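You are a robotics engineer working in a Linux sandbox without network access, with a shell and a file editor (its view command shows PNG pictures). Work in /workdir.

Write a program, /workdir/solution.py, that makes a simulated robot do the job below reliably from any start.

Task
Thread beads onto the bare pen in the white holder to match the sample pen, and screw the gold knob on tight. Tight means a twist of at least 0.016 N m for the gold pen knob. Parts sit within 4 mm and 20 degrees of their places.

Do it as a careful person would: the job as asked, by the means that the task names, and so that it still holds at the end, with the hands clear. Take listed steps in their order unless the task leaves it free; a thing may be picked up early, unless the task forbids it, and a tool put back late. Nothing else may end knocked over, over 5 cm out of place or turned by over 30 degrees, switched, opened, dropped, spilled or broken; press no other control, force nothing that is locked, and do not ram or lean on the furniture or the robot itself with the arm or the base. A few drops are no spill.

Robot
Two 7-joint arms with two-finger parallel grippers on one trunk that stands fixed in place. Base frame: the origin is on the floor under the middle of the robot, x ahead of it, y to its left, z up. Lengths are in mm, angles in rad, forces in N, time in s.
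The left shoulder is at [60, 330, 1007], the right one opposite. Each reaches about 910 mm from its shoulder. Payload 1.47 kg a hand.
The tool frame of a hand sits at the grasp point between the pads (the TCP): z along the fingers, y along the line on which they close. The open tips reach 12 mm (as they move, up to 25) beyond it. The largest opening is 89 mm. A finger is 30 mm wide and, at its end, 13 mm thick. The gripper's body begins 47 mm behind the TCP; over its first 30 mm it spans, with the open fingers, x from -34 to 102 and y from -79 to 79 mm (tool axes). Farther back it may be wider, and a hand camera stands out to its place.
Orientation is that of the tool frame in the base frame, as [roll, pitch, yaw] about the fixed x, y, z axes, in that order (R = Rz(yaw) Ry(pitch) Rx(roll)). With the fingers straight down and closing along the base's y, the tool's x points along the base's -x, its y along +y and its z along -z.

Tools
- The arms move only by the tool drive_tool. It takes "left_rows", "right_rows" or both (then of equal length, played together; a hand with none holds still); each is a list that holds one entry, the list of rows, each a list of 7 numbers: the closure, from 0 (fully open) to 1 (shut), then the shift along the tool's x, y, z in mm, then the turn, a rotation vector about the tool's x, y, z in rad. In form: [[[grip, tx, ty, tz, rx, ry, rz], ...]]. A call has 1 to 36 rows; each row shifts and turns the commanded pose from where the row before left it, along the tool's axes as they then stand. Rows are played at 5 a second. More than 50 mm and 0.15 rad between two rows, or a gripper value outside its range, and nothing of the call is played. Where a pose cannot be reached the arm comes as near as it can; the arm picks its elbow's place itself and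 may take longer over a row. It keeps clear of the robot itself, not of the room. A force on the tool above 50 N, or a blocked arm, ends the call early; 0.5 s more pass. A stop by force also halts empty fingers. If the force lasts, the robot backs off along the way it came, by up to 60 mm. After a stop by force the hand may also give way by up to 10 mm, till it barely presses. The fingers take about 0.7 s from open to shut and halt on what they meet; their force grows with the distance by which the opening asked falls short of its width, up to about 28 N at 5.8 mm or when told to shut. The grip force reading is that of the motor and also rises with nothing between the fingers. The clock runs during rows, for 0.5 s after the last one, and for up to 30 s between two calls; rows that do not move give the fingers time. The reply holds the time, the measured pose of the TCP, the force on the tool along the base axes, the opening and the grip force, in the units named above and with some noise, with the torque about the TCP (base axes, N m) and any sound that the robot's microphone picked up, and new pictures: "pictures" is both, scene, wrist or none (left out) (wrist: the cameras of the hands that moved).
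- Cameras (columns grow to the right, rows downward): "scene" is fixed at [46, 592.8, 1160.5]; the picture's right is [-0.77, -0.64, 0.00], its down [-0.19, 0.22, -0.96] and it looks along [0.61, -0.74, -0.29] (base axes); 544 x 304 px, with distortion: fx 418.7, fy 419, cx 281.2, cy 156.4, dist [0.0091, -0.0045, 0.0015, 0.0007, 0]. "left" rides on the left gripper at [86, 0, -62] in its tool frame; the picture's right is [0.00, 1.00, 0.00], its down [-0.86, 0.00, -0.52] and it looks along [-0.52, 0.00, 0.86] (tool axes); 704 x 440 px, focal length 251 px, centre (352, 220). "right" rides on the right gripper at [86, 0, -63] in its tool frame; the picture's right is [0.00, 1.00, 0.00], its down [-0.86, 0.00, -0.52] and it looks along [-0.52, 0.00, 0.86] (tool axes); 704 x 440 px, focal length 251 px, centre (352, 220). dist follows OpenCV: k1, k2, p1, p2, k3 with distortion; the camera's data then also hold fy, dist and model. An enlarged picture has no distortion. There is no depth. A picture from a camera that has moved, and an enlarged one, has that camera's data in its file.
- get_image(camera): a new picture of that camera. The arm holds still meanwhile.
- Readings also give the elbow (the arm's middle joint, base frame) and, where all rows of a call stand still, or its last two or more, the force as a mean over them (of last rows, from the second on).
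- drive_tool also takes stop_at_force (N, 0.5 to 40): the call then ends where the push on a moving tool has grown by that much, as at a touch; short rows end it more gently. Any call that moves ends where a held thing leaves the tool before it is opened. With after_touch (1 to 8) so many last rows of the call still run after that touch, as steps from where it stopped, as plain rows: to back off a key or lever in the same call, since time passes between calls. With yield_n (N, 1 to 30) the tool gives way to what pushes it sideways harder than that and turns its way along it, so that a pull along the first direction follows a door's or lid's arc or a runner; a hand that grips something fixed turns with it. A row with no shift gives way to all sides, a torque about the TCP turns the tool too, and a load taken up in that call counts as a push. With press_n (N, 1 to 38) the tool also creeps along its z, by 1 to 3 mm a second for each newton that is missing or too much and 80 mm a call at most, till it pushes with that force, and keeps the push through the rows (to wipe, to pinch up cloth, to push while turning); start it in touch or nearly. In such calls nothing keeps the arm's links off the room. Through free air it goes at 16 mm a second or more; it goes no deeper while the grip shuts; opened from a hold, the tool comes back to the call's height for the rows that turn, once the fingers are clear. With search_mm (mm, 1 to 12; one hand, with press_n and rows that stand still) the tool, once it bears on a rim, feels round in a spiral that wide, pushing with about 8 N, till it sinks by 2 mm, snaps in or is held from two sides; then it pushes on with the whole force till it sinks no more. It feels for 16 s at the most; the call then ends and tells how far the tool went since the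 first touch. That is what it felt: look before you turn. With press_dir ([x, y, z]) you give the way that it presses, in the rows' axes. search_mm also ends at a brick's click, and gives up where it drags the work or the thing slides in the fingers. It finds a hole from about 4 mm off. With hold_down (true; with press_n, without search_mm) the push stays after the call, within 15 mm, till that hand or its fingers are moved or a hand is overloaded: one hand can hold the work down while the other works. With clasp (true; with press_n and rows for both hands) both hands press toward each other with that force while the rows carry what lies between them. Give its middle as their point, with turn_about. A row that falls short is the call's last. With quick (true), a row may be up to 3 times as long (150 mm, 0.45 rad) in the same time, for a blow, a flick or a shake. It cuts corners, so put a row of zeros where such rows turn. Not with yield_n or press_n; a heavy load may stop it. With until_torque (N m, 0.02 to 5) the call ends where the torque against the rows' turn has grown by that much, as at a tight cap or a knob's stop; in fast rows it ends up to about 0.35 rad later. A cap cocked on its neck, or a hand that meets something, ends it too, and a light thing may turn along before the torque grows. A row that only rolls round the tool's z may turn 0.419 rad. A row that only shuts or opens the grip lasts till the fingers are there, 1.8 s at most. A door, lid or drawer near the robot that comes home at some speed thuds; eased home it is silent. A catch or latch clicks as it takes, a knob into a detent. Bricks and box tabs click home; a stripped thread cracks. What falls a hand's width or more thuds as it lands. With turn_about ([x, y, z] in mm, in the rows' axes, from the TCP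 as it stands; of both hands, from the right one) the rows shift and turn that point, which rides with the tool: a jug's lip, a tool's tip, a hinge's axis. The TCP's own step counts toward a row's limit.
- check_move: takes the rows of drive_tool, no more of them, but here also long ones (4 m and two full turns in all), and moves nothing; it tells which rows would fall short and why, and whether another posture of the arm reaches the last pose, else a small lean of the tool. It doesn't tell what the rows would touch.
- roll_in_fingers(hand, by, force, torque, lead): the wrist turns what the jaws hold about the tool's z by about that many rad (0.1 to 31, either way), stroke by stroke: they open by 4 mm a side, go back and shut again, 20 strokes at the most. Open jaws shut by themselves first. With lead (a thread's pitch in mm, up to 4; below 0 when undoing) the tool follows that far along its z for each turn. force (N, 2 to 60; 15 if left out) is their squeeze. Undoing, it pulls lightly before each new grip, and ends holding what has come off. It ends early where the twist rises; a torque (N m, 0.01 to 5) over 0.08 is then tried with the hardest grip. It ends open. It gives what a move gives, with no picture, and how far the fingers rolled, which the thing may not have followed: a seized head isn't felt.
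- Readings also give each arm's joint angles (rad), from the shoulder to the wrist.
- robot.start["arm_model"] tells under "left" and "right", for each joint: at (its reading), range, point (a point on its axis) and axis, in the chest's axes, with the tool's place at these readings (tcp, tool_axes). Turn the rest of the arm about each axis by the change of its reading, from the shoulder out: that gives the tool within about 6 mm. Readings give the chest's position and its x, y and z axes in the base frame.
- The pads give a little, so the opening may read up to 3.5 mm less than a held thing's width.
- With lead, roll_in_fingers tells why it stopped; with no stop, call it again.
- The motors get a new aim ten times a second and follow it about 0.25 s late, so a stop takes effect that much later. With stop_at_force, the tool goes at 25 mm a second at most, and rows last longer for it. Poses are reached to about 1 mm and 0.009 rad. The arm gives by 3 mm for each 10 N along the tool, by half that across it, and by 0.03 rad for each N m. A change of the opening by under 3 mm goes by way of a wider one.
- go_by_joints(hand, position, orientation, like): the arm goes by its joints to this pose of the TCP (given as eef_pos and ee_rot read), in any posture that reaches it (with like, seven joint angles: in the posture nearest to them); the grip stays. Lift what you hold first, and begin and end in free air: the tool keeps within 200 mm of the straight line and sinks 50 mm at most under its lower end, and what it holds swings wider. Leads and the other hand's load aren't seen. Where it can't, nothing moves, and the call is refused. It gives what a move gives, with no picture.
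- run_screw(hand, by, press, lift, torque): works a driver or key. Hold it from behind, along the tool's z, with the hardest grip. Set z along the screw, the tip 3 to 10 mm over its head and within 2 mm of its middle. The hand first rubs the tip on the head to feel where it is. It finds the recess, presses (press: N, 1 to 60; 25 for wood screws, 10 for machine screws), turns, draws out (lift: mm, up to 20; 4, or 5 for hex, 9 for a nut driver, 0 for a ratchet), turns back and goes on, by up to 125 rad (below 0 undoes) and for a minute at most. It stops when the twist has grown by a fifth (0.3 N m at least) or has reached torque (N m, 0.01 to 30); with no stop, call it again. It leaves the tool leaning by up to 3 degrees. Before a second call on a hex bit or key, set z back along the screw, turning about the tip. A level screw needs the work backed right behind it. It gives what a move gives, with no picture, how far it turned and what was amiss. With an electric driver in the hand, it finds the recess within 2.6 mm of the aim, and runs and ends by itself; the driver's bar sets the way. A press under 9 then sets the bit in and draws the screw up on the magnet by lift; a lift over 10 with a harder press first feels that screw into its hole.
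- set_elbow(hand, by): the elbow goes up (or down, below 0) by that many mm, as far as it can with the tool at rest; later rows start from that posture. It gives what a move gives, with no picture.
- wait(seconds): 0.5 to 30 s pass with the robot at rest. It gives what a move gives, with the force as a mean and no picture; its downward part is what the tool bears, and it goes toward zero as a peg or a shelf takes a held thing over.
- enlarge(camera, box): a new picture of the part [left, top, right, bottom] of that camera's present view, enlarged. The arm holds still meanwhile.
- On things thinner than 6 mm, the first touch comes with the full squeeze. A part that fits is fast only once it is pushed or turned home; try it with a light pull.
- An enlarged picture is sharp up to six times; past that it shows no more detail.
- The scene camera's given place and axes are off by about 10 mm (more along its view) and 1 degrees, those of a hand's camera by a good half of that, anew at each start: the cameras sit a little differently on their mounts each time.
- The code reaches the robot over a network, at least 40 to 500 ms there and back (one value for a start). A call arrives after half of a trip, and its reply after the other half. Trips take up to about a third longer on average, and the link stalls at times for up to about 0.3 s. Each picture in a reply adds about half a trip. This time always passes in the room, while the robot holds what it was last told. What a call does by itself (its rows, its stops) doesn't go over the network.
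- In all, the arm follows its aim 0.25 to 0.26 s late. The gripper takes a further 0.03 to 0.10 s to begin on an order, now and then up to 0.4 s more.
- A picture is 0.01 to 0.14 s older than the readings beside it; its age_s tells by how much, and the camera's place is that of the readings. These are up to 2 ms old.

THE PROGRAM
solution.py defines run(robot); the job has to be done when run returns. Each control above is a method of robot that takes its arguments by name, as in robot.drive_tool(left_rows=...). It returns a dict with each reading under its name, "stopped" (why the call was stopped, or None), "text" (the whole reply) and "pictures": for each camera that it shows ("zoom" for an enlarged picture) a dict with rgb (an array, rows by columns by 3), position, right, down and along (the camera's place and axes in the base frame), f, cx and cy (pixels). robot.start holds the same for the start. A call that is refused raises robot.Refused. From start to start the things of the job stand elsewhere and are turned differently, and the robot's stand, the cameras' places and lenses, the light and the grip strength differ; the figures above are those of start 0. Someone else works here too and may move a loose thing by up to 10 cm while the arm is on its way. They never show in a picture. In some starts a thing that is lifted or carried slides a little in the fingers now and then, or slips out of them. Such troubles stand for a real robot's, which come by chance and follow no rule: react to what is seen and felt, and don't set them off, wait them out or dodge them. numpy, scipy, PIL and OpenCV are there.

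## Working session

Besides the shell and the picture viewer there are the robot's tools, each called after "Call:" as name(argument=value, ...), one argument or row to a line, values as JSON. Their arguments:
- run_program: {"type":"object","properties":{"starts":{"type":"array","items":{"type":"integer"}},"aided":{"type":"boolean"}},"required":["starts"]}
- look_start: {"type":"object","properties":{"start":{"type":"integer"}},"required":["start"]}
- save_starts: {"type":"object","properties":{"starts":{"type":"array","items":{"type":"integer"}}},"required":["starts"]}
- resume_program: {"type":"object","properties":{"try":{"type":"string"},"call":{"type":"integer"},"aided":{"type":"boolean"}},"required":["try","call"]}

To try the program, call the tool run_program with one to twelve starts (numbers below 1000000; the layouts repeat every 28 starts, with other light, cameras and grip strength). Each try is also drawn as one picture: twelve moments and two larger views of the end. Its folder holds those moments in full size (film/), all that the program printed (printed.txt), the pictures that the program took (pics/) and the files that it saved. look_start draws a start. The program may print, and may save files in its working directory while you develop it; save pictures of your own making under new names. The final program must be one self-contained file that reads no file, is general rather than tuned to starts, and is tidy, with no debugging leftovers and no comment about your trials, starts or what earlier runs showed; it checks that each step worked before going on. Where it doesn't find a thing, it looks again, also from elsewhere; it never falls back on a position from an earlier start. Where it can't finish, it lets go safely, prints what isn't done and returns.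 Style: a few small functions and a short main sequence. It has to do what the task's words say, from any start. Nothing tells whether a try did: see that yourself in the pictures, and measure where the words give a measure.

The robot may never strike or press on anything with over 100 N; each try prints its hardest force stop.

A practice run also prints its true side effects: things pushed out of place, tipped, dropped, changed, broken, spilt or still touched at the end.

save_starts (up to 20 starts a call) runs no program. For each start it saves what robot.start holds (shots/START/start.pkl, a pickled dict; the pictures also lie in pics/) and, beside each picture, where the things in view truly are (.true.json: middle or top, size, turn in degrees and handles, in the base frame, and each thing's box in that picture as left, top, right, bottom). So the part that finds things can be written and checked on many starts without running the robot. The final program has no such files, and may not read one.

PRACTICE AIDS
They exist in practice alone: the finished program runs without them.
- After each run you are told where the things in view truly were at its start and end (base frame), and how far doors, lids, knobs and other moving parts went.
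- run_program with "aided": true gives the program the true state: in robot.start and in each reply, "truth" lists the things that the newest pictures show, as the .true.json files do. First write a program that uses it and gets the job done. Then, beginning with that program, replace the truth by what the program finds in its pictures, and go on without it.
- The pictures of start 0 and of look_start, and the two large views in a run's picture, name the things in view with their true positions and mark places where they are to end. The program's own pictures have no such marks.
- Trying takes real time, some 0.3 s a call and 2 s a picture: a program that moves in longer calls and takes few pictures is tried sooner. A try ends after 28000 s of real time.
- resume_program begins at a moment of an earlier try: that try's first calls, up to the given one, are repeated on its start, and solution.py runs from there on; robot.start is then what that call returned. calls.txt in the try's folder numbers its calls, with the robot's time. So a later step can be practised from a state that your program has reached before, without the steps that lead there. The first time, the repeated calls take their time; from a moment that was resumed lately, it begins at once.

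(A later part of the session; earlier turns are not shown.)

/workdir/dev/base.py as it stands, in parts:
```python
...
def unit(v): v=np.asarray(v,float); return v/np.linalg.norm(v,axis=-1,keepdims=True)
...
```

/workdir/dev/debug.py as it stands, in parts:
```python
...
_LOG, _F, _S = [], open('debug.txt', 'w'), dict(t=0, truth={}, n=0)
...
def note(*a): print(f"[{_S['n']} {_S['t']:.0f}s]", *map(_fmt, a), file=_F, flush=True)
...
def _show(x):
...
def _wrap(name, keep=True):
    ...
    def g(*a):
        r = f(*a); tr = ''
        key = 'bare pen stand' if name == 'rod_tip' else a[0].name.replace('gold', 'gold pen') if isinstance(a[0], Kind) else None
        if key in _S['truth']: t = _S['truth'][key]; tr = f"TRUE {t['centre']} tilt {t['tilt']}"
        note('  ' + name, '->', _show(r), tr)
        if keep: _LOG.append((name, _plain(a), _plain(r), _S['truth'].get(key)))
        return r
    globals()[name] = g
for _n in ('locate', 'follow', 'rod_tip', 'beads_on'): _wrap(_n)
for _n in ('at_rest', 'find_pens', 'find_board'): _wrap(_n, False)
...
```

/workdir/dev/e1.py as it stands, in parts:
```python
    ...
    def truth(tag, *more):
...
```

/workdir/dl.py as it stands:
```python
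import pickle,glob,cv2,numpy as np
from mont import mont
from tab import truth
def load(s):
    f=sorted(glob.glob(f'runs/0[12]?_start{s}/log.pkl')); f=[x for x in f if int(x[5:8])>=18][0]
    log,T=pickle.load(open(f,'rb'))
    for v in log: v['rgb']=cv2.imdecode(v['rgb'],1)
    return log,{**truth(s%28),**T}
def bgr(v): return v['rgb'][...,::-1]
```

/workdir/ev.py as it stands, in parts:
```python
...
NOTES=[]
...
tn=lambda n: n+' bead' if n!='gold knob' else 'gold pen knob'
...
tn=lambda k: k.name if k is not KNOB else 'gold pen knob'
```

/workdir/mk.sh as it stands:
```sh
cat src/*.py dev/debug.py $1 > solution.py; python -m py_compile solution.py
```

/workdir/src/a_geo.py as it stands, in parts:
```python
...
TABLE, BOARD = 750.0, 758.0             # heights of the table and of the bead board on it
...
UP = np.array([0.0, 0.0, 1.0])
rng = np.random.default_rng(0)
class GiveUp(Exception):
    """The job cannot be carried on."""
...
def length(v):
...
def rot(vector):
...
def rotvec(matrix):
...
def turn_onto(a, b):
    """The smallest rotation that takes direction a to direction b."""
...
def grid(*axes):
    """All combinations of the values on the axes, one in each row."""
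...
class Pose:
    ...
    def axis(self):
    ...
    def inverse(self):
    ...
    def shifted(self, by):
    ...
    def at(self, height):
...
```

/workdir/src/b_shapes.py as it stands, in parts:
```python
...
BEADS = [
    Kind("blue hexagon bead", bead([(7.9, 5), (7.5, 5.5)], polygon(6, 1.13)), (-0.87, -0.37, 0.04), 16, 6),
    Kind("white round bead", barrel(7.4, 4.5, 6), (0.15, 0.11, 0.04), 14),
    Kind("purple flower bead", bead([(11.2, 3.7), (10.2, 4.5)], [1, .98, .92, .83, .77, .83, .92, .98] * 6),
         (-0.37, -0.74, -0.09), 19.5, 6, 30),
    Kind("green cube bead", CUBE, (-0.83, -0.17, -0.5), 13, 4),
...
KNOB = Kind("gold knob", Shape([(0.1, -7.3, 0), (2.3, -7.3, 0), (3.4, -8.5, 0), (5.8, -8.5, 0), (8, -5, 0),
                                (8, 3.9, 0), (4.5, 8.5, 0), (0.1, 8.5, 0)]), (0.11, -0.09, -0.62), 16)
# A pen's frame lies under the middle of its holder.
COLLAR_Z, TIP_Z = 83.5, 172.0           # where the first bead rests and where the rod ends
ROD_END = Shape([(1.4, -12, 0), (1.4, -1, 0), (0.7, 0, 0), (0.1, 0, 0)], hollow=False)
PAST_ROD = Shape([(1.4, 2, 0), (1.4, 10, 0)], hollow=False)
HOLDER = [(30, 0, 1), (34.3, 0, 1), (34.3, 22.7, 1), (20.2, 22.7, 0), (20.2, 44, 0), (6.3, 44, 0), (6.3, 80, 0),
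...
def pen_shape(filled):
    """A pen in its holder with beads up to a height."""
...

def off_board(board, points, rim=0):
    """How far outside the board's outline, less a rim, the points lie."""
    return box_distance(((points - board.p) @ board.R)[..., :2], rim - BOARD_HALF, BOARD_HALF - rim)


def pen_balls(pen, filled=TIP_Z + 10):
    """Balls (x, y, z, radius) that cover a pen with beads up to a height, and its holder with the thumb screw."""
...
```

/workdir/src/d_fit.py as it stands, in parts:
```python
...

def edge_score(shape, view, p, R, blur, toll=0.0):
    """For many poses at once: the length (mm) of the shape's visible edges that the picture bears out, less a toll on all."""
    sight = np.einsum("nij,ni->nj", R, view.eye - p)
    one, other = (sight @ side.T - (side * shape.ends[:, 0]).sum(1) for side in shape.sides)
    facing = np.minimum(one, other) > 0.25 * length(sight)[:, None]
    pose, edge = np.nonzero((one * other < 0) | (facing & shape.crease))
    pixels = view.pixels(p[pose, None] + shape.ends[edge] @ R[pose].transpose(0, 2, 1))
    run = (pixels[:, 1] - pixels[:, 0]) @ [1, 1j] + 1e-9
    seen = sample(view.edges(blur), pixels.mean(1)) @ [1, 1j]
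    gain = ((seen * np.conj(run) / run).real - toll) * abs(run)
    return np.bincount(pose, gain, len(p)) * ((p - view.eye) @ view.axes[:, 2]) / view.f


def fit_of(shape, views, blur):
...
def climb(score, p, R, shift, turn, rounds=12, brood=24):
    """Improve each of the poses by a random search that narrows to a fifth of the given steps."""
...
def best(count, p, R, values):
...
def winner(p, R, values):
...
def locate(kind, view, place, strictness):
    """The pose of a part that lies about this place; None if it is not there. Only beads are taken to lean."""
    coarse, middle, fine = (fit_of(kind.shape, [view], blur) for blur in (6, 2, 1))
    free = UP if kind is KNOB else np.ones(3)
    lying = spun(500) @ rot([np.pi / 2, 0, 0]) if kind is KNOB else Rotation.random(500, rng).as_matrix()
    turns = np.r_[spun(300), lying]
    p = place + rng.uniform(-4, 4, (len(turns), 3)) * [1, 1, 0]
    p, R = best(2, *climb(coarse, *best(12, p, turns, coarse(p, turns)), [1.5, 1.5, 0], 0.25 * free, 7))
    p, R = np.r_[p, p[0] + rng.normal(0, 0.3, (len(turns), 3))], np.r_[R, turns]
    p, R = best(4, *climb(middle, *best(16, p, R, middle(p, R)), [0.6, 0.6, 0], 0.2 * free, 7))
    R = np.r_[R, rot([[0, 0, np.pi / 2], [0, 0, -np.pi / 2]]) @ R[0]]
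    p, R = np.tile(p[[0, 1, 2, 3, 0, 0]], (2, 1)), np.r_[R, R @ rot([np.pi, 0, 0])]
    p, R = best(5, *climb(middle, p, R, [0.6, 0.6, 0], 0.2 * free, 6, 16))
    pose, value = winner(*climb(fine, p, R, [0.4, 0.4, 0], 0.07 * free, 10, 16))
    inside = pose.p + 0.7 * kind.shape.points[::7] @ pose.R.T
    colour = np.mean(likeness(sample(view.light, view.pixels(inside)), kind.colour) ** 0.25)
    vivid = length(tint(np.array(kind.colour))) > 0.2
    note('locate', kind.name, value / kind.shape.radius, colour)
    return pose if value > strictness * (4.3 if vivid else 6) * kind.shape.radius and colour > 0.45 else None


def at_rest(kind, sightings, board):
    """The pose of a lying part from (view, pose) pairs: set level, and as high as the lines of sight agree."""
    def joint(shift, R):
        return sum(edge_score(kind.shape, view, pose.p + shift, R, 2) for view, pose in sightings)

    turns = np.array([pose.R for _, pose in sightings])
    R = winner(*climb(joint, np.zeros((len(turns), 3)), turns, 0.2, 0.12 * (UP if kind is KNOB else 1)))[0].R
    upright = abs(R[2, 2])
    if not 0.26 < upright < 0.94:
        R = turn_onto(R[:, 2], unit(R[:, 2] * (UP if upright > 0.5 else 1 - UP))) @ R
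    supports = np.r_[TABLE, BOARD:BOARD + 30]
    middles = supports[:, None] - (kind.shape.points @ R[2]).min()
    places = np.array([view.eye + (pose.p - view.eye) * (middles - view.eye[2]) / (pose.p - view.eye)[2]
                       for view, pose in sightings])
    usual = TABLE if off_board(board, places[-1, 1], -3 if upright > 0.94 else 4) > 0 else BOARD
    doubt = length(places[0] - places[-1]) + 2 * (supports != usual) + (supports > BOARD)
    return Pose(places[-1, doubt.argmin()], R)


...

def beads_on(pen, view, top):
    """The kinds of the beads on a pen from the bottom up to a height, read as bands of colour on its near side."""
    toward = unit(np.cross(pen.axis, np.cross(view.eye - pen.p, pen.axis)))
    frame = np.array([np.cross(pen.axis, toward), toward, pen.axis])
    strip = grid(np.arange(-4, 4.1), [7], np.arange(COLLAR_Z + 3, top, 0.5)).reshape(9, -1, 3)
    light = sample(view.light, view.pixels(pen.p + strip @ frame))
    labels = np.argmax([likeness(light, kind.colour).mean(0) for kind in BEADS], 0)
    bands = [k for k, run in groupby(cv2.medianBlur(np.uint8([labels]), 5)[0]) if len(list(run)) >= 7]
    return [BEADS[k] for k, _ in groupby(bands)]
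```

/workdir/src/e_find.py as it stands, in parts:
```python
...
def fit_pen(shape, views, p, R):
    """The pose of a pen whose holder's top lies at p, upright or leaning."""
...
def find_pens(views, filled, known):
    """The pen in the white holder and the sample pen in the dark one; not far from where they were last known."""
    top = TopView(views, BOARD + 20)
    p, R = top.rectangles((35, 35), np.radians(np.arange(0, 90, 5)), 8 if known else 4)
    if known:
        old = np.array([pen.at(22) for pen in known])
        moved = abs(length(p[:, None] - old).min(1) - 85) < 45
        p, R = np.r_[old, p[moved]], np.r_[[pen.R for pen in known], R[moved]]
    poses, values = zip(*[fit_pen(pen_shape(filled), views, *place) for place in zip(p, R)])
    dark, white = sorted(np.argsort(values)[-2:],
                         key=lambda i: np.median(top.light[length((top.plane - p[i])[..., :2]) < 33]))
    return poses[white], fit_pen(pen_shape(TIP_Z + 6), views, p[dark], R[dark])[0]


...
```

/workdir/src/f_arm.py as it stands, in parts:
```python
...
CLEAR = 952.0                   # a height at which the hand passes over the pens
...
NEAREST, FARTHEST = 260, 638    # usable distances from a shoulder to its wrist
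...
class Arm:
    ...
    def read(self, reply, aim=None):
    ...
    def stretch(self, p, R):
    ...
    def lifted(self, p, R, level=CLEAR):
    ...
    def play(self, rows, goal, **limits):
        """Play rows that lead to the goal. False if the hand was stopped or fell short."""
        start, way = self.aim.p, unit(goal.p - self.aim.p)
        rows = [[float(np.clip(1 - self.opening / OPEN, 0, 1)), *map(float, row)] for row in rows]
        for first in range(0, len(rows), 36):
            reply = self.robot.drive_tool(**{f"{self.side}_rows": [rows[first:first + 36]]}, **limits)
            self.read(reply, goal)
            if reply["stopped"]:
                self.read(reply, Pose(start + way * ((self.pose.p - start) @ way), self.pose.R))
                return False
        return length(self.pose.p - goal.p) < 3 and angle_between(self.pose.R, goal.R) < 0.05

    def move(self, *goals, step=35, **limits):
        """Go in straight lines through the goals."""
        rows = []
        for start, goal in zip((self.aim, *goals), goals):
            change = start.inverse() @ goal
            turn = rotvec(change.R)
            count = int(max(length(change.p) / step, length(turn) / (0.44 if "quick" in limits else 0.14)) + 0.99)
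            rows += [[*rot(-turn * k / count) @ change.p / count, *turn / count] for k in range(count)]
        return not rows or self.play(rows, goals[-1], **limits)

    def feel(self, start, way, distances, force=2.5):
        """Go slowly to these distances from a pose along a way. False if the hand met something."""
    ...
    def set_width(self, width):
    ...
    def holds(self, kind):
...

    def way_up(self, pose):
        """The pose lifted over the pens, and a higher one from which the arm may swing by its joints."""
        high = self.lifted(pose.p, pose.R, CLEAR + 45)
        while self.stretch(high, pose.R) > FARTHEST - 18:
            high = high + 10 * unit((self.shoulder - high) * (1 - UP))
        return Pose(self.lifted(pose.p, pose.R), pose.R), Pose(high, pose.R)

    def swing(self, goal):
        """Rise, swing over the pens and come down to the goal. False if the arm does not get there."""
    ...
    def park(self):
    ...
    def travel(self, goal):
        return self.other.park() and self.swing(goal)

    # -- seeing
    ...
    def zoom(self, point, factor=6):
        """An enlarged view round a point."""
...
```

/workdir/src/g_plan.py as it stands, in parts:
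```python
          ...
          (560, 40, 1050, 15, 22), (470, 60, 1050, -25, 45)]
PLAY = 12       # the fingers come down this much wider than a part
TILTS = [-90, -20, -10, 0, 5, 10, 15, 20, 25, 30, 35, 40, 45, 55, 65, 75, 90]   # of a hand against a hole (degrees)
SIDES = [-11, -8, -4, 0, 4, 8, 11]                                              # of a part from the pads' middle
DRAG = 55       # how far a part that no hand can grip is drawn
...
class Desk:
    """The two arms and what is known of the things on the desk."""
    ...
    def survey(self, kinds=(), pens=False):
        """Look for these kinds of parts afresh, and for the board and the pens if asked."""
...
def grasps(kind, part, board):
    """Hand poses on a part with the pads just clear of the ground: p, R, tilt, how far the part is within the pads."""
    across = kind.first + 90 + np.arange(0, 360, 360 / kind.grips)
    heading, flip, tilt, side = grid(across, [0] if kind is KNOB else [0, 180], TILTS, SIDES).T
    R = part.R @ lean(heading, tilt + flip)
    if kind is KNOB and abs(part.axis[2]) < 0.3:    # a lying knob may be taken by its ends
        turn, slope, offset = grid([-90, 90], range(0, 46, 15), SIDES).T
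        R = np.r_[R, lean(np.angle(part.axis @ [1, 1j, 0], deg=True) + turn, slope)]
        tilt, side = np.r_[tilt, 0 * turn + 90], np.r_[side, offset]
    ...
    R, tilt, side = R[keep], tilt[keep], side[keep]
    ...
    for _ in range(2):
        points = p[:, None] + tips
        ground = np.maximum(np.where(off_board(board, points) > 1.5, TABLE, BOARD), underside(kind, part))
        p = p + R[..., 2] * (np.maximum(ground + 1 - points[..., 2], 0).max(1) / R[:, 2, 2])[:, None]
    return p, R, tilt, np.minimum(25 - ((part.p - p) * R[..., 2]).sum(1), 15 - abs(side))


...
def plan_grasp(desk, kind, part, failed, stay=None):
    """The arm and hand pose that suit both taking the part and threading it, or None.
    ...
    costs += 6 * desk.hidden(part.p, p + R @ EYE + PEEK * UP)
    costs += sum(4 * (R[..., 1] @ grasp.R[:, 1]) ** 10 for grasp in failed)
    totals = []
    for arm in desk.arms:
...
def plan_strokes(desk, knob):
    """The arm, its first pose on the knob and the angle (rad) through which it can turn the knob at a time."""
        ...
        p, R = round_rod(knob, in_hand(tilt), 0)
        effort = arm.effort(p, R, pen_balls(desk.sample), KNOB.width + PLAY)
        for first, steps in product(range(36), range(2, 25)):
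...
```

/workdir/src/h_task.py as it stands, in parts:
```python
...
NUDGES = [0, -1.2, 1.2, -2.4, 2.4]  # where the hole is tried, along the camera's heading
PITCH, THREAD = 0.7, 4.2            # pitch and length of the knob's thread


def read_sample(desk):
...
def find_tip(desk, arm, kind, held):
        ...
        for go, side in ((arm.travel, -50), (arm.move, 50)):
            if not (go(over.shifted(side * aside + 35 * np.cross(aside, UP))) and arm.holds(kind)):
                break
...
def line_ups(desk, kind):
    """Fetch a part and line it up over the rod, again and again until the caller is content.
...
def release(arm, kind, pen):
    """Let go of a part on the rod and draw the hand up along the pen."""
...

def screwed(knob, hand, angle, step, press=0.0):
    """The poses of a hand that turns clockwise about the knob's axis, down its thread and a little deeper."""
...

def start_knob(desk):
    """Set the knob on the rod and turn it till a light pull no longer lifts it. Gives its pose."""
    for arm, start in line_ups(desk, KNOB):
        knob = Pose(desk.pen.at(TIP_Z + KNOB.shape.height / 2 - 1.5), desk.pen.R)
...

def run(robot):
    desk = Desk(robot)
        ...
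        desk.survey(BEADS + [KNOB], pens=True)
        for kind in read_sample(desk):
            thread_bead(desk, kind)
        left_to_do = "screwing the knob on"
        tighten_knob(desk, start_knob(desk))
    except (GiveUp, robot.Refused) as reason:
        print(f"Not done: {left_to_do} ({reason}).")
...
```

```bash
cd /workdir && cp -r src src_023 && python - <<'E'
import re
def sub(f,a,b):
    s=open(f).read(); assert s.count(a)==1,(f,a,s.count(a)); open(f,'w').write(s.replace(a,b))
f='src/d_fit.py'
sub(f,'''def edge_score(shape, view, p, R, blur, toll=0.0):
    """For many poses at once: the length (mm) of the shape's visible edges that the picture bears out, less a toll on all."""''',
'''def edge_score(shape, view, p, R, blur, toll=0.0, creases=True):
    """For many poses at once: the length (mm) of the shape's visible edges that the picture bears out, less a toll."""''')
sub(f,"(facing & shape.crease))","(facing & shape.crease & creases))")
sub(f,'''    note('locate', kind.name, value / kind.shape.radius, colour)
    return pose if value > strictness * (4.3 if vivid else 6) * kind.shape.radius and colour > 0.45 else None
''','''    outline = edge_score(kind.shape, view, pose.p[None], pose.R[None], 1, creases=False)[0] / kind.shape.radius
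    note('locate', kind.name, value / kind.shape.radius, colour, outline)
    distinct = colour > 0.45 and (vivid or outline > 2.45 * strictness ** 0.5)
    return pose if distinct and value > 4.3 * strictness * kind.shape.radius else None
''')
sub(f,'''    turns = np.array([pose.R for _, pose in sightings])
    R = winner(*climb(joint, np.zeros((len(turns), 3)), turns, 0.2, 0.12 * (UP if kind is KNOB else 1)))[0].R
''','''    turns = np.array([pose.R for _, pose in sightings])
    if kind is not KNOB:
        turns = np.r_[turns, Rotation.random(600, rng).as_matrix()]
    shifts = np.zeros((len(turns), 3))
    seeds = best(6, shifts, turns, joint(shifts, turns))
    R = winner(*climb(joint, *seeds, 0.2, 0.12 * (UP if kind is KNOB else 1)))[0].R
''')
sub(f,'''def beads_on(pen, view, top):''','''def track(pen, views):
    """The pose of the finished pen after it has moved a little or turned clockwise; None if its knob is not seen."""
    def at_knob(blur):
        def score(p, R):
            off = p - pen.at(KNOB_Z)
            return fit_of(KNOB.shape, views, blur)(p, R) * (1 - 0.01 * length(off)) - 0.2 * (off @ pen.axis) ** 2
        return score

    def whole(blur):
        return lambda p, R: fit_of(FINISHED_PEN, views, blur)(p - KNOB_Z * R[..., 2], R)

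    p, R = pen.at(KNOB_Z) + grid(*[np.arange(-15, 15.1, 1)] * 2, [0]), np.tile(pen.R, (31 ** 2, 1, 1))
    p, R = best(3, *climb(at_knob(2), *best(12, p, R, at_knob(3)(p, R)), [0.6, 0.6, 1.5], 0, 6))
    knob, value = winner(*climb(at_knob(1), p, R, [0.25, 0.25, 0.6], 0, 8))
    R = turn_onto(pen.axis, unit(knob.p - pen.p)) @ pen.R @ rot(rng.uniform(-1.1, 0.3, (1500, 1)) * UP)
    p, R = np.tile(knob.p, (1500, 1)), rot(rng.normal(0, 0.02, (1500, 3)) * (1 - UP)) @ R
    p, R = best(3, *climb(whole(2), *best(12, p, R, whole(4)(p, R)), 0, [0.01, 0.01, 0.05], 6))
    pose, more = winner(*climb(whole(1), p, R, 0, [0.003, 0.003, 0.02], 8))
    note('track', value / KNOB.shape.radius, more)
    return pose.shifted(-KNOB_Z * pose.axis) if value > 2 * KNOB.shape.radius else None


def beads_on(pen, view, top):''')
f='src/b_shapes.py'
sub(f,'''COLLAR_Z, TIP_Z = 83.5, 172.0           # where the first bead rests and where the rod ends
''','''COLLAR_Z, TIP_Z = 83.5, 172.0           # where the first bead rests and where the rod ends
KNOB_Z = 177.0                          # the middle of the knob, half way down its thread
''')
sub(f,'''def off_board(''','''FINISHED_PEN = pen_shape(TIP_Z + 6)


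def off_board(''')
sub('src/e_find.py',"fit_pen(pen_shape(TIP_Z + 6), views","fit_pen(FINISHED_PEN, views")
f='src/f_arm.py'
sub(f,"return length(self.pose.p - goal.p) < 3 and","return length(self.pose.p - goal.p) < 5 and")
sub(f,'''    def way_up(self, pose):
        """The pose lifted over the pens, and a higher one from which the arm may swing by its joints."""
        high = self.lifted(pose.p, pose.R, CLEAR + 45)
        while self.stretch(high, pose.R) > FARTHEST - 18:
            high = high + 10 * unit((self.shoulder - high) * (1 - UP))
        return Pose(self.lifted(pose.p, pose.R), pose.R), Pose(high, pose.R)
''','''    def load(self):
        """The mean downward force on the hand."""
        return -self.robot.wait(seconds=1)[f"{self.side}_force"][2]

    def drawn_in(self, pose):
        """The pose, moved toward the shoulder if the arm would be stretched there."""
        while self.stretch(pose.p, pose.R) > FARTHEST - 18:
            pose = pose.shifted(10 * unit((self.shoulder - pose.p) * (1 - UP)))
        return pose

    def way_up(self, pose):
        """The pose lifted over the pens, and a higher one from which the arm may swing by its joints."""
        low, high = (Pose(self.lifted(pose.p, pose.R, level), pose.R) for level in (CLEAR, CLEAR + 45))
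        return low, self.drawn_in(high)
''')
sub(f,'''        return self.other.park() and self.swing(goal)
''','''        """Swing to the goal with the other arm out of the way; by way of the rest pose if need be."""
        return self.other.park() and (self.swing(goal) or self.park() and self.swing(goal))
''')
f='src/g_plan.py'
sub(f,"SIDES = [-11, -8, -4, 0, 4, 8, 11]                                              # of","SIDES = [-12.4, -11, -8, -4, 0, 4, 8, 11, 12.4]                                 # of")
sub(f,'''PLAY = 12       # the fingers come down this much wider than a part
''','''PLAY = 12       # the fingers come down this much wider than a part
WIDE = 50       # their opening between two strokes on the knob
''')
sub(f,'''p, R, tilt, how far the part is within the pads."""''','''p, R, tilt and the margin for error."""''')
sub(f,'''    return p, R, tilt, np.minimum(25 - ((part.p - p) * R[..., 2]).sum(1), 15 - abs(side))
''','''    points = p[:, None] + tips
    from_edge = np.where(points[..., 2] < BOARD, off_board(board, points), np.inf).min(1)
    return p, R, tilt, np.min([25 - ((part.p - p) * R[..., 2]).sum(1), 15 - abs(side), from_edge + 1.5], 0)
''')
sub(f,"    costs += sum(4 * (R[..., 1] @ grasp.R[:, 1]) ** 10 for grasp in failed)\n","    costs += sum(4 * (R[..., 1] @ grasp.R[:, 1]) ** 10 + 6 * (length(p - grasp.p) < 2.5) for grasp in failed)\n")
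sub(f,"pen_balls(desk.sample), KNOB.width + PLAY)","pen_balls(desk.sample), WIDE)")
f='src/h_task.py'
sub(f,"go(over.shifted(side * aside + 35 * np.cross(aside, UP)))","go(arm.drawn_in(over.shifted(side * aside + 35 * np.cross(aside, UP))))")
s=open(f).read()
a=s.index('def screwed('); b=s.index('def run(')
s=s[:a]+'''def arc(knob, hand, angle, step, press=0.0):
    """The poses of a hand that turns clockwise about the knob's axis, down its thread and so much deeper."""
    local = knob.inverse() @ hand
    return [knob @ Pose(-(press + PITCH * turn / (2 * np.pi)) * UP, rot(-turn * UP)) @ local
            for turn in np.linspace(0, angle, int(abs(angle) / step) + 2)]


def turn_between(before, after, axis, period=2 * np.pi):
    """How far something has turned clockwise about an axis."""
    return (rotvec(before.R @ after.R.T) @ axis + 0.4) % period - 0.4


def start_knob(desk):
    """Set the knob on the rod and turn it till a light pull no longer lifts it off."""
    for arm, start in line_ups(desk, KNOB):
        pen, own_load = desk.pen, arm.load()
        if arm.feel(start, -pen.axis, np.r_[-3:6:0.7]):
            continue
        note('knob depth', (start.p - arm.pose.p) @ pen.axis)
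        arm.move(*arc(pen, arm.aim, 0.2, 0.05))
        seated = arm.aim
        caught = not arm.feel(seated, pen.axis, np.r_[0.6:6:0.6], force=3) or arm.load() > own_load + 2
        note('caught', caught, own_load)
        if caught and arm.holds(KNOB):
            arm.move(seated.shifted(0.7 * pen.axis))
            return release(arm, KNOB, pen)


def knob_grips(desk):
    """Take hold of the knob for one stroke after the other, each time where the pen is seen to stand.

    Yields the arm, the angle through which it can turn and the step (rad) at which it does so smoothly."""
    for _ in range(4):
        knob = Pose(desk.pen.at(KNOB_Z), desk.pen.R)
        arm, first, sweep = plan_strokes(desk, knob)
        step = 0.3 / (1 + 3.5 * length(first.axis + knob.axis))
        grasp, last = knob.inverse() @ first, arc(knob, first, sweep, step)[-1]
        arm.opening = WIDE
        ready = arm.travel(last.shifted(22 * knob.axis)) and arm.feel(last, knob.axis, (4, 2, 0))
        while ready:
            views = [arm.zoom(desk.pen.at(110), 2)]
            arm.move(*arc(knob, first, turn_between(first, arm.aim, knob.axis), 2 * step)[::-1], quick=True)
            if not (pen := track(desk.pen, views + [arm.zoom(desk.pen.at(110), 2)])):
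                break
            desk.pen, knob = pen, Pose(pen.at(KNOB_Z), turn_onto(knob.axis, pen.axis) @ knob.R)
            first = knob @ grasp
            arm.move(first)
            arm.set_width(KNOB.width - 5)
            if ready := arm.holds(KNOB):
                yield arm, sweep, step
            arm.set_width(WIDE)
        desk.survey(pens=True)


def turn_back(arm, pen, angle, step):
    """Lift the pen a little by its tight knob and set it down turned anticlockwise by this angle."""
    first = arm.aim
    arm.set_width(WIDE)
    arm.move(*arc(pen, first, angle, 2 * step), quick=True)
    arm.set_width(KNOB.width - 6)
    arm.feel(arm.aim, pen.axis, [11], force=10)
    arm.move(*arc(pen, first, angle, 0.05, -11)[::-1])
    arm.feel(first, pen.axis, np.r_[10:-2:-1])


def tighten_knob(desk, stood):
    """Turn the knob down its thread, then gently on until twice running it stops the hand or takes the holder along.

    The holder is left facing about as it once stood."""
    to_go, askew, firm = 2 * np.pi * THREAD / PITCH - 1.5, 0.0, 0
    before, turned, gentle, free = stood, 0.0, False, True
    for arm, sweep, step in islice(knob_grips(desk), 80):
        pen, hand = desk.pen, arm.aim
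        along = turn_between(before, pen, pen.axis, np.pi / 2)
        to_go, askew = to_go - max(turned - along, 0), askew + along
        firm = (firm * (turned - along < 0.25) + 1) if gentle and (not free or along > 0.6 * turned) else 0
        note('stroke', 'turned', turned, 'along', along, 'to_go', to_go, 'askew', askew, 'free', free, 'firm', firm)
        if firm >= 2 and askew < 0.3:
            return release(arm, KNOB, pen)
        if firm >= 2:
            angle = min(askew + 0.1, sweep)
            turn_back(arm, pen, angle, step)
            desk.pen = before = Pose(pen.p, pen.R @ rot(angle * UP))
            askew, turned, gentle = askew - angle, 0.0, False
            continue
        gentle = to_go < 0.2
        angle, step = (min(sweep, 0.25 if firm else 0.7), 0.03) if gentle else (min(sweep, to_go), step)
        way = arc(pen, hand, angle, step, PRESS)
        free = arm.move(*way, way[-1].shifted(PRESS * pen.axis), quick=not gentle, until_torque=0.05 if gentle else 0.2)
        before, turned = pen, turn_between(hand, arm.pose, pen.axis)
    raise GiveUp("the knob did not come tight")


'''+s[b:]
s=s.replace('''PITCH, THREAD = 0.7, 4.2            # pitch and length of the knob's thread
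''','''PITCH, THREAD = 0.7, 4.2            # pitch and length of the knob's thread
PRESS = 3                           # how much deeper the hand aims while it turns the knob, to keep the holder down
''')
s=s.replace('''        for kind in read_sample(desk):
''','''        stood = desk.pen
        for kind in read_sample(desk):
''').replace('''        tighten_knob(desk, start_knob(desk))
''','''        start_knob(desk)
        tighten_knob(desk, stood)
''')
open(f,'w').write(s)
sub('src/f_arm.py','(0.44 if "quick" in limits else 0.14)','(0.44 if limits.get("quick") else 0.14)')
sub('dev/debug.py',"for _n in ('locate', 'follow', 'rod_tip', 'beads_on'): _wrap(_n)","for _n in ('locate', 'follow', 'rod_tip', 'beads_on', 'track'): _wrap(_n)")
sub('dev/debug.py',"key = 'bare pen stand' if name == 'rod_tip' else","key = 'bare pen stand' if name in ('rod_tip', 'track') else")
sub('dev/debug.py',"""        note('  ' + name, '->', _show(r), tr)
""","""        if name == 'track' and r and tr:
            k = _S['truth']['gold pen knob']; yaw = np.degrees(np.arctan2(r.R[1, 0], r.R[0, 0]))
            note('  track knob', r.at(KNOB_Z).round(1), 'err', (r.at(KNOB_Z) - k['centre']).round(1), 'tilt', float(np.degrees(np.arccos(min(1, r.axis[2])))), t['tilt'], 'yaw', t['yaw'], 'err', float((yaw - t['yaw'] + 45) % 90 - 45), 'kyaw', k['yaw'])
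        else: note('  ' + name, '->', _show(r), tr)
""")
E
cat > dev/knob_only.py <<'E'

def read_sample(desk): return []
E
cat > dev/resume.py <<'E'

def _run(robot):
    a = robot.get_image(camera='left'); b = robot.get_image(camera='right')
    robot.start = {**b, 'pictures': {**a['pictures'], **b['pictures']}}
    desk = Desk(robot); desk.threaded = BEADS[:7]
    for arm in desk.arms:
        if arm.width < 80: arm.set_width(WIDE); arm.move(arm.aim.shifted(50 * UP))
    desk.survey(pens=True)
    try: tighten_knob(desk, desk.pen)
    except GiveUp as e: print(e)
    for arm in desk.arms: arm.park()
E
sh mk.sh dev/resume.py
```

```text
(no output)
```

Call:
resume_program(
  try="023_start7",
  call=363,
  aided=true,
)

```text
start 7: the program ran to its end; ended at 574 s after 2 calls; force stops 0; side effects: none; picture: runs/025_start7/film.png
truly, at the start (base frame, mm): bare pen stand middle [647.0, -53.0, 844.0], turned 77.0 degrees; blue hexagon bead middle [546.0, -26.0, 763.0], turned 77.0 degrees; white round bead middle [729.0, -1.0, 756.0], turned 157.0 degrees; purple flower bead middle [684.0, 122.0, 762.0], turned -161.0 degrees; green cube bead middle [606.0, 154.0, 764.0], turned 74.0 degrees; red barrel bead middle [531.0, -163.0, 764.0], turned 6.0 degrees; yellow star bead middle [713.0, 47.0, 761.0], turned -74.0 degrees; pink round bead middle [540.0, 201.0, 757.0], turned -24.0 degrees; gold pen knob middle [566.0, -158.0, 766.0], turned -15.0 degrees; finished sample pen middle [662.0, -145.0, 849.0], turned -90.0 degrees; cream bead board middle [610.0, -15.0, 754.0], turned -90.0 degrees; orange cube bead middle [612.0, 38.0, 764.0], turned 25.0 degrees; black round bead middle [551.0, 88.0, 765.0], turned -67.0 degrees
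truly, at the end (base frame, mm): bare pen stand middle [647.0, -54.0, 844.0], turned 77.0 degrees; blue hexagon bead middle [647.0, -55.0, 847.0], turned 66.0 degrees; white round bead middle [647.0, -55.0, 859.0], turned 130.0 degrees; purple flower bead middle [647.0, -54.0, 869.0], turned 177.0 degrees; green cube bead middle [647.0, -54.0, 880.0], turned 59.0 degrees; red barrel bead middle [647.0, -54.0, 893.0], turned -20.0 degrees; yellow star bead middle [646.0, -53.0, 904.0], turned -119.0 degrees; pink round bead middle [648.0, -54.0, 915.0], turned -43.0 degrees; gold pen knob middle [647.0, -54.0, 933.0], turned 51.0 degrees; finished sample pen middle [662.0, -145.0, 849.0], turned -90.0 degrees; cream bead board middle [610.0, -15.0, 754.0], turned -90.0 degrees; orange cube bead middle [612.0, 38.0, 764.0], turned 25.0 degrees; black round bead middle [551.0, 88.0, 765.0], turned -67.0 degrees; purple exercise book middle [880.0, -58.0, 760.0], turned -85.0 degrees; lower puzzle magazine middle [893.0, -81.0, 752.0], turned -87.0 degrees; plastic sticker wallet middle [903.0, -26.0, 764.0], turned -72.0 degrees
un
    try: _run(_Robot(robot))
         ~~~~^^^^^^^^^^^^^^^
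  File "solution.py", line 1318, in _run
    desk = Desk(robot); desk.threaded = BEADS[:7]
  File "solution.py", line 755, in __init__
    self.arms = left, right = Arm(robot, "left"), Arm(robot, "right")
                              ~~~^^^^^^^^^^^^^^^
  File "solution.py", line 587, in __init__
    self.read(robot.start)
    ~~~~~~~~~^^^^^^^^^^^^^
  File "solution.py", line 592, in read
    self.pose = Pose(np.array(reply[f"{self.side}_eef_pos"]),
                              ~~~~~^^^^^^^^^^^^^^^^^^^^^^^^
KeyError: 'left_eef_pos'
```

```bash
cd /workdir && sed -i "s/robot.start = {\*\*b, /robot.start = {**robot.wait(seconds=0.5), /" dev/resume.py && sh mk.sh dev/resume.py
```

```text
(no output)
```

Call:
resume_program(
  try="023_start7",
  call=363,
  aided=true,
)

```text
start 7: the program ran to its end; ended at 842 s after 158 calls; force stops 0; side effects: none; picture: runs/026_start7/film.png
truly, at the start (base frame, mm): bare pen stand middle [647.0, -53.0, 844.0], turned 77.0 degrees; blue hexagon bead middle [546.0, -26.0, 763.0], turned 77.0 degrees; white round bead middle [729.0, -1.0, 756.0], turned 157.0 degrees; purple flower bead middle [684.0, 122.0, 762.0], turned -161.0 degrees; green cube bead middle [606.0, 154.0, 764.0], turned 74.0 degrees; red barrel bead middle [531.0, -163.0, 764.0], turned 6.0 degrees; yellow star bead middle [713.0, 47.0, 761.0], turned -74.0 degrees; pink round bead middle [540.0, 201.0, 757.0], turned -24.0 degrees; gold pen knob middle [566.0, -158.0, 766.0], turned -15.0 degrees; finished sample pen middle [662.0, -145.0, 849.0], turned -90.0 degrees; cream bead board middle [610.0, -15.0, 754.0], turned -90.0 degrees; orange cube bead middle [612.0, 38.0, 764.0], turned 25.0 degrees; black round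 bead middle [551.0, 88.0, 765.0], turned -67.0 degrees
truly, at the end (base frame, mm): bare pen stand middle [645.0, -40.0, 844.0], turned 166.0 degrees; blue hexagon bead middle [645.0, -39.0, 847.0], turned 156.0 degrees; white round bead middle [645.0, -39.0, 859.0], turned -140.0 degrees; purple flower bead middle [645.0, -39.0, 869.0], turned -93.0 degrees; green cube bead middle [645.0, -39.0, 880.0], turned 149.0 degrees; red barrel bead middle [645.0, -39.0, 893.0], turned 70.0 degrees; yellow star bead middle [645.0, -40.0, 904.0], turned -29.0 degrees; pink round bead middle [646.0, -39.0, 915.0], turned 44.0 degrees; gold pen knob middle [645.0, -40.0, 932.0], turned 67.0 degrees
truly, parts that move: top left drawer slides from 0 (shut) to 360 (open) mm: 0 at the start, 0 to 0 on the way, 0 at the end
```

```bash
cd /workdir; python lg.py 026_start7 | grep -v -e width | cut -c1-170 | head -70
```

```text
7 SURVEY {'pens': True}
42 find_pens -> [645.42 -54.13 759.65] ax[0.01 -0.01 1.] [660.51 -144.67 758.42] ax[0. -0.01 1.] 
42 strokes 12.29 right 4.19 0.00
49 track 3.9 236.2
49 track knob [646.7 -53.7 933.3] err [-0.3 0.3 0.3] tilt 0.2 0 yaw 77.0 err 0.1 kyaw 51.0
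51 stroke turned 0.00 along 0.01 to_go 36.20 askew 0.01 free True firm 0
56 track 4.1 296.9
56 track knob [645.8 -56.1 932.7] err [-0.2 0.9 0.7] tilt 0.2 0 yaw 44.0 err -0.6 kyaw -55.0
58 stroke turned 4.19 along 0.59 to_go 32.60 askew 0.60 free True firm 0
63 track 3.8 238.6
63 track knob [645.5 -55.9 932.8] err [-0.5 0.1 0.8] tilt 0.1 0 yaw -25.0 err -0.3 kyaw -124.0
65 stroke turned 4.19 along -0.37 to_go 28.04 askew 0.22 free True firm 0
70 track 4.8 237.2
70 track knob [644.7 -51.6 932.2] err [-0.3 1.4 0.2] tilt 0.0 0 yaw -97.0 err 0.6 kyaw 165.0
72 stroke turned 4.19 along -0.33 to_go 23.52 askew -0.11 free True firm 0
77 track 4.5 242.3
77 track knob [644.5 -45.1 933.] err [-0.5 0.9 1.] tilt 0.1 0 yaw 173.0 err 0.4 kyaw 74.0
79 stroke turned 4.19 along 0.00 to_go 19.34 askew -0.10 free True firm 0
84 track 4.3 253.1
84 track knob [644.9 -45. 932.8] err [-0.1 1. 0.8] tilt 0.2 0 yaw 85.0 err -0.1 kyaw -14.0
86 stroke turned 4.19 along -0.03 to_go 15.12 askew -0.13 free True firm 0
91 track 4.2 256.6
91 track knob [644.6 -45.1 932.8] err [-0.4 0.9 0.8] tilt 0.2 0 yaw -6.0 err 0.6 kyaw -105.0
92 stroke turned 4.19 along 0.00 to_go 10.94 askew -0.13 free True firm 0
97 track 4.0 237.6
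97 track knob [644.1 -45.7 932.8] err [-0.9 0.3 0.8] tilt 0.3 0 yaw -119.0 err -1.1 kyaw 142.0
99 stroke turned 4.19 along 0.43 to_go 7.18 askew 0.31 free True firm 0
104 track 3.8 248.0
104 track knob [644. -44.2 932.6] err [-1. 0.8 0.6] tilt 0.2 0 yaw 175.0 err -0.8 kyaw 76.0
106 stroke turned 4.19 along 1.15 to_go 4.14 askew 1.45 free True firm 0
111 track 4.2 267.6
111 track knob [644. -45.6 932.6] err [-0. 0.4 0.6] tilt 0.1 0 yaw 87.0 err -0.1 kyaw -12.0
113 stroke turned 4.14 along -0.05 to_go -0.05 askew 1.41 free True firm 0
114 STOP row 4 r torque [-0.7 -1.3 0.8] [0. 0.02 0.01]
118 track 5.6 245.3
118 track knob [645.9 -45.7 931.3] err [1.9 0.3 -0.7] tilt 0.3 0 yaw 86.0 err 0.3 kyaw -12.0
120 stroke turned 0.03 along 0.01 to_go -0.06 askew 1.42 free False firm 1
121 STOP row 6 r torque [-0.3 -1.2 0.] [-0.05 -0.02 0.02]
125 track 5.5 237.2
125 track knob [645.1 -43.8 930.8] err [2.1 0.2 -1.2] tilt 0.4 0 yaw 83.0 err -0.4 kyaw -16.0
127 stroke turned 0.10 along 0.07 to_go -0.10 askew 1.48 free False firm 2
133 STOP row 12 r force [0.9 -0.8 -2.5] [-0.03 -0.01 -0.02]
137 track 5.7 282.9
137 track knob [649.6 -45.1 930.8] err [2.6 -0.1 -1.2] tilt 0.1 0 yaw 172.0 err 2.0 kyaw 73.0
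139 stroke turned 0.00 along -0.02 to_go -0.11 askew -0.12 free False firm 0
140 STOP row 4 r torque [-0.3 -0.4 -0.4] [0.01 0.02 -0.01]
144 track 5.5 266.2
144 track knob [648.7 -43.1 930.6] err [2.7 -0.1 -1.4] tilt 0.2 0 yaw 169.0 err 0.4 kyaw 70.0
146 stroke turned 0.06 along 0.08 to_go -0.11 askew -0.04 free False firm 1
147 STOP row 6 r torque [-1.2 -0.5 1.1] [0. 0.06 0.]
151 track 5.6 267.5
151 track knob [647.6 -40.5 930.5] err [2.6 -0.5 -1.5] tilt 0.1 0 yaw 166.0 err 0.3 kyaw 67.0
153 stroke turned 0.09 along 0.06 to_go -0.15 askew 0.02 free False firm 2
158 END
```

```bash
cd /workdir && python - <<'E'
def sub(f,a,b):
    s=open(f).read(); assert s.count(a)==1,(f,a,s.count(a)); open(f,'w').write(s.replace(a,b))
f='src/d_fit.py'
sub(f,'''    p, R = best(3, *climb(at_knob(2), *best(12, p, R, at_knob(3)(p, R)), [0.6, 0.6, 1.5], 0, 6))
    knob, value = winner(*climb(at_knob(1), p, R, [0.25, 0.25, 0.6], 0, 8))
''','''    free = np.array([1, 1, 2.5 * (length(views[0].eye - views[1].eye) > 50)])   # the height shows only from two sides
    p, R = best(3, *climb(at_knob(2), *best(12, p, R, at_knob(3)(p, R)), 0.6 * free, 0, 6))
    knob, value = winner(*climb(at_knob(1), p, R, 0.25 * free, 0, 8))
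''')
E
cat > t19.py <<'E'
from ev import *
class A(Arm):
    def __init__(s,side):
        s.side,s.sign=side,1 if side=='left' else -1; s.shoulder=np.array([60,330*s.sign,1007])
T=truth(15); d=Desk.__new__(Desk); d.arms=[A('left'),A('right')]; d.threaded=BEADS[:1]
def pen(n): t=T[n]; return Pose(np.r_[t['centre'][:2],t['foot_top_z'][0]],rot(np.radians(t['yaw'])*UP))
d.pen,d.sample=pen('bare pen stand'),pen('finished sample pen'); b=T['cream bead board']; d.board=Pose(np.r_[b['centre'][:2],758.],rot(np.radians(b['yaw']+90)*UP))
d.spots={k:np.array([T[tn(k)]['centre']]) for k in BEADS[1:]+[KNOB]}
for dx in (-1,0,1,2,3):
  for ax in ([-.89,0,.45],[0,1,0.]):
    part=Pose(np.array([507.+dx,-184,757.4]),turn_onto(UP,unit(np.array(ax)))); NOTES.clear()
    print(dx,ax,off_board(d.board,part.p).round(1),bool(plan_grasp(d,BEADS[1],part,[])),[np.round(x,1) if not isinstance(x,str) else x for x in NOTES[0][2:]])
E
python t19.py; python t14.py 0 | tail -15 | cut -c1-200
```

```text
-1 [-0.89, 0, 0.45] 9.0 True [np.int64(1), 'cost', np.float64(7.5), 'tilt', np.float64(-20.0), 'hold', np.float64(4.0), 'held', array([-11. ,   0. ,  20.3]), 'roll', np.float64(-0.4)]
-1 [0, 1, 0.0] 9.0 False [np.int64(0), 'cost', np.float64(inf), 'tilt', np.float64(45.0), 'hold', np.float64(-29.6), 'held', array([-12.4,  -0. ,  54.6]), 'roll', np.float64(2.2)]
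0 [-0.89, 0, 0.45] 8.0 True [np.int64(1), 'cost', np.float64(12.8), 'tilt', np.float64(-20.0), 'hold', np.float64(2.5), 'held', array([-12.4,   0. ,  22.5]), 'roll', np.float64(-0.4)]
0 [0, 1, 0.0] 8.0 False [np.int64(0), 'cost', np.float64(inf), 'tilt', np.float64(45.0), 'hold', np.float64(-29.6), 'held', array([-12.4,  -0. ,  54.6]), 'roll', np.float64(2.2)]
1 [-0.89, 0, 0.45] 7.0 True [np.int64(0), 'cost', np.float64(19.1), 'tilt', np.float64(65.0), 'hold', np.float64(3.1), 'held', array([-11. ,  -0. ,  21.6]), 'roll', np.float64(-2.2)]
1 [0, 1, 0.0] 7.0 False [np.int64(0), 'cost', np.float64(inf), 'tilt', np.float64(45.0), 'hold', np.float64(-29.6), 'held', array([-12.4,  -0. ,  54.6]), 'roll', np.float64(2.2)]
2 [-0.89, 0, 0.45] 6.0 True [np.int64(0), 'cost', np.float64(20.5), 'tilt', np.float64(55.0), 'hold', np.float64(2.6), 'held', array([-12.4,  -0. ,  22.4]), 'roll', np.float64(-2.2)]
2 [0, 1, 0.0] 6.0 False [np.int64(0), 'cost', np.float64(inf), 'tilt', np.float64(45.0), 'hold', np.float64(-29.6), 'held', array([-12.4,  -0. ,  54.6]), 'roll', np.float64(2.2)]
3 [-0.89, 0, 0.45] 5.0 True [np.int64(1), 'cost', np.float64(33.2), 'tilt', np.float64(90.0), 'hold', np.float64(2.6), 'held', array([12.4,  0. , 22.3]), 'roll', np.float64(-0.3)]
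3 [0, 1, 0.0] 5.0 False [np.int64(0), 'cost', np.float64(inf), 'tilt', np.float64(45.0), 'hold', np.float64(-29.6), 'held', array([-12.4,  -0. ,  54.6]), 'roll', np.float64(2.2)]
0 [665. -40.] blL c7 t20 h3.5|whR c5 t15 h4.0|puL c11 t20 h2.6|grL c6 t20 h4.0|reL c10 t40 h3.9|yeR c4 t5 h6.0*|piL c5 t15 h4.5|goL c12 t55 h4.0* Sr c16 230 t0 2s
2 [645. -89.] blL c8 t20 h3.5|whR c4 t0 h5.1|puL c11 t25 h2.6|grL c6 t25 h4.0|reL c13 t35 h4.0|yeR c11 t75 h4.0*|piR c6 t25 h4.0|goR c0 t10 h6.6 Sr c11 240 t0 2s
4 [669.   4.] blL c7 t15 h3.8|whR c6 t20 h4.0|puL c10 t15 h2.9|grL c6 t20 h4.0|DRAG 32 ('left', array([ 0.38, -0.18, -0.91]))|reL c7 t35 h4.0|yeL c9 t15 h3.0|piL c5 t15 h4.5|goL c2 t20 h5.3 Sl c19 120
6 [676.   7.] blL c7 t15 h3.8|whL c6 t20 h4.0|puL c10 t15 h2.9|grL c6 t20 h4.0|reL c6 t20 h4.0|yeL c10 t15 h3.0|piL c7 t65 h5.9*|goL c1 t15 h6.1 Sl c20 110 t25 2s
8 [ 605. -151.] blL c9 t25 h3.3|whL c9 t35 h3.4|puL c11 t25 h2.6|grL c6 t25 h4.0|reR c4 t10 h4.4|yeL c11 t30 h2.6|piL c6 t25 h4.0|goL c3 t20 h5.6 Sr c9 240 t0 2s
10 [710.  20.] blL c12 t45 h2.6|whL c10 t45 h3.2|puL c12 t45 h2.6|grL c8 t45 h3.8|reL c8 t45 h3.9|yeL c12 t45 h2.6|piL c7 t45 h4.0|goL c8 t45 h4.0 Sl c29 90 t60 2s
12 [615. -85.] blR c4 t0 h4.7|whL c9 t35 h3.4|puL c10 t15 h2.9|grL c6 t20 h4.0|reR c6 t20 h4.0|yeR c6 t0 h3.9|piL c4 t15 h4.5|goR c2 t15 h6.1 Sr c9 230 t0 2s
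14 [607.  34.] blR c7 t15 h3.8|whL c5 t0 h5.1|puL c7 t0 h3.9|grL c5 t0 h4.2|reL c19 t5 h4.0|yeL c7 t0 h3.9|piL c1 t5 h5.6|goR c1 t10 h5.9 Sl c10 230 t0 2s
16 [681.  61.] blL c6 t10 h4.0|whL c6 t20 h4.0|puL c9 t10 h3.2|grL c5 t10 h4.4|reL c5 t10 h4.4|yeL c8 t10 h3.3|piL c3 t10 h5.0|goL c0 t15 h6.1 Sl c18 130 t20 2s
18 [ 675. -104.] blL c10 t30 h3.1|whR c9 t35 h3.4|puR c11 t20 h2.6|grR c4 t10 h4.4|reR c4 t10 h4.4|yeR c7 t10 h3.3|piL c7 t30 h4.0|goR c0 t10 h6.6 Sr c13 240 t0 2s
20 [726. -91.] blR c13 t45 h2.5|whR c17 t10 h4.0|puL c12 t40 h2.6|grL c8 t40 h3.9|reL c18 t45 h3.9|yeR c10 t20 h2.7|piL c7 t40 h4.0|goR c2 t20 h5.6 Sr c21 110 t30 1s
22 [771. -37.] blR c11 t35 h2.9|whR c9 t35 h3.4|puL c21 t40 h0.6|grR c7 t40 h3.9|reR c7 t35 h4.0|yeR c12 t35 h2.6|piR c7 t45 h4.0|goR c5 t30 h4.8 Sr c27 90 t50 2s
24 [701. -89.] blR c6 t15 h3.8|whR c7 t25 h3.7|puL c12 t35 h2.6|grL c7 t35 h4.0|reR c6 t30 h4.0|yeR c10 t15 h2.7|piR c4 t10 h5.0*|goR c7 t75 h5.5* Sr c19 120 t25 1s
26 [ 513. -164.] blR c5 t10 h4.0|whR c6 t20 h4.0|puL c8 t10 h3.2|grL c4 t10 h4.4|reR c2 t0 h5.6|yeR c6 t0 h3.9|piL c2 t10 h5.0|goR c1 t0 h7.0 Sr c9 230 t0 2s
```

```bash
cd /workdir && python - <<'E'
def sub(f,a,b):
    s=open(f).read(); assert s.count(a)==1,(f,a,s.count(a)); open(f,'w').write(s.replace(a,b))
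sub('src/g_plan.py','''    if kind is KNOB and abs(part.axis[2]) < 0.3:    # a lying knob may be taken by its ends
''','''    if abs(kind.shape.height - kind.width) < 2.5 and abs(part.axis[2]) < 0.3:   # on its side: may be taken by its ends
''')
E
python t19.py | cut -c1-60 | head -4; sh mk.sh
```

```text
-1 [-0.89, 0, 0.45] 9.0 True [np.int64(1), 'cost', np.float6
-1 [0, 1, 0.0] 9.0 True [np.int64(1), 'cost', np.float64(26.
0 [-0.89, 0, 0.45] 8.0 True [np.int64(1), 'cost', np.float64
0 [0, 1, 0.0] 8.0 True [np.int64(1), 'cost', np.float64(26.3
```

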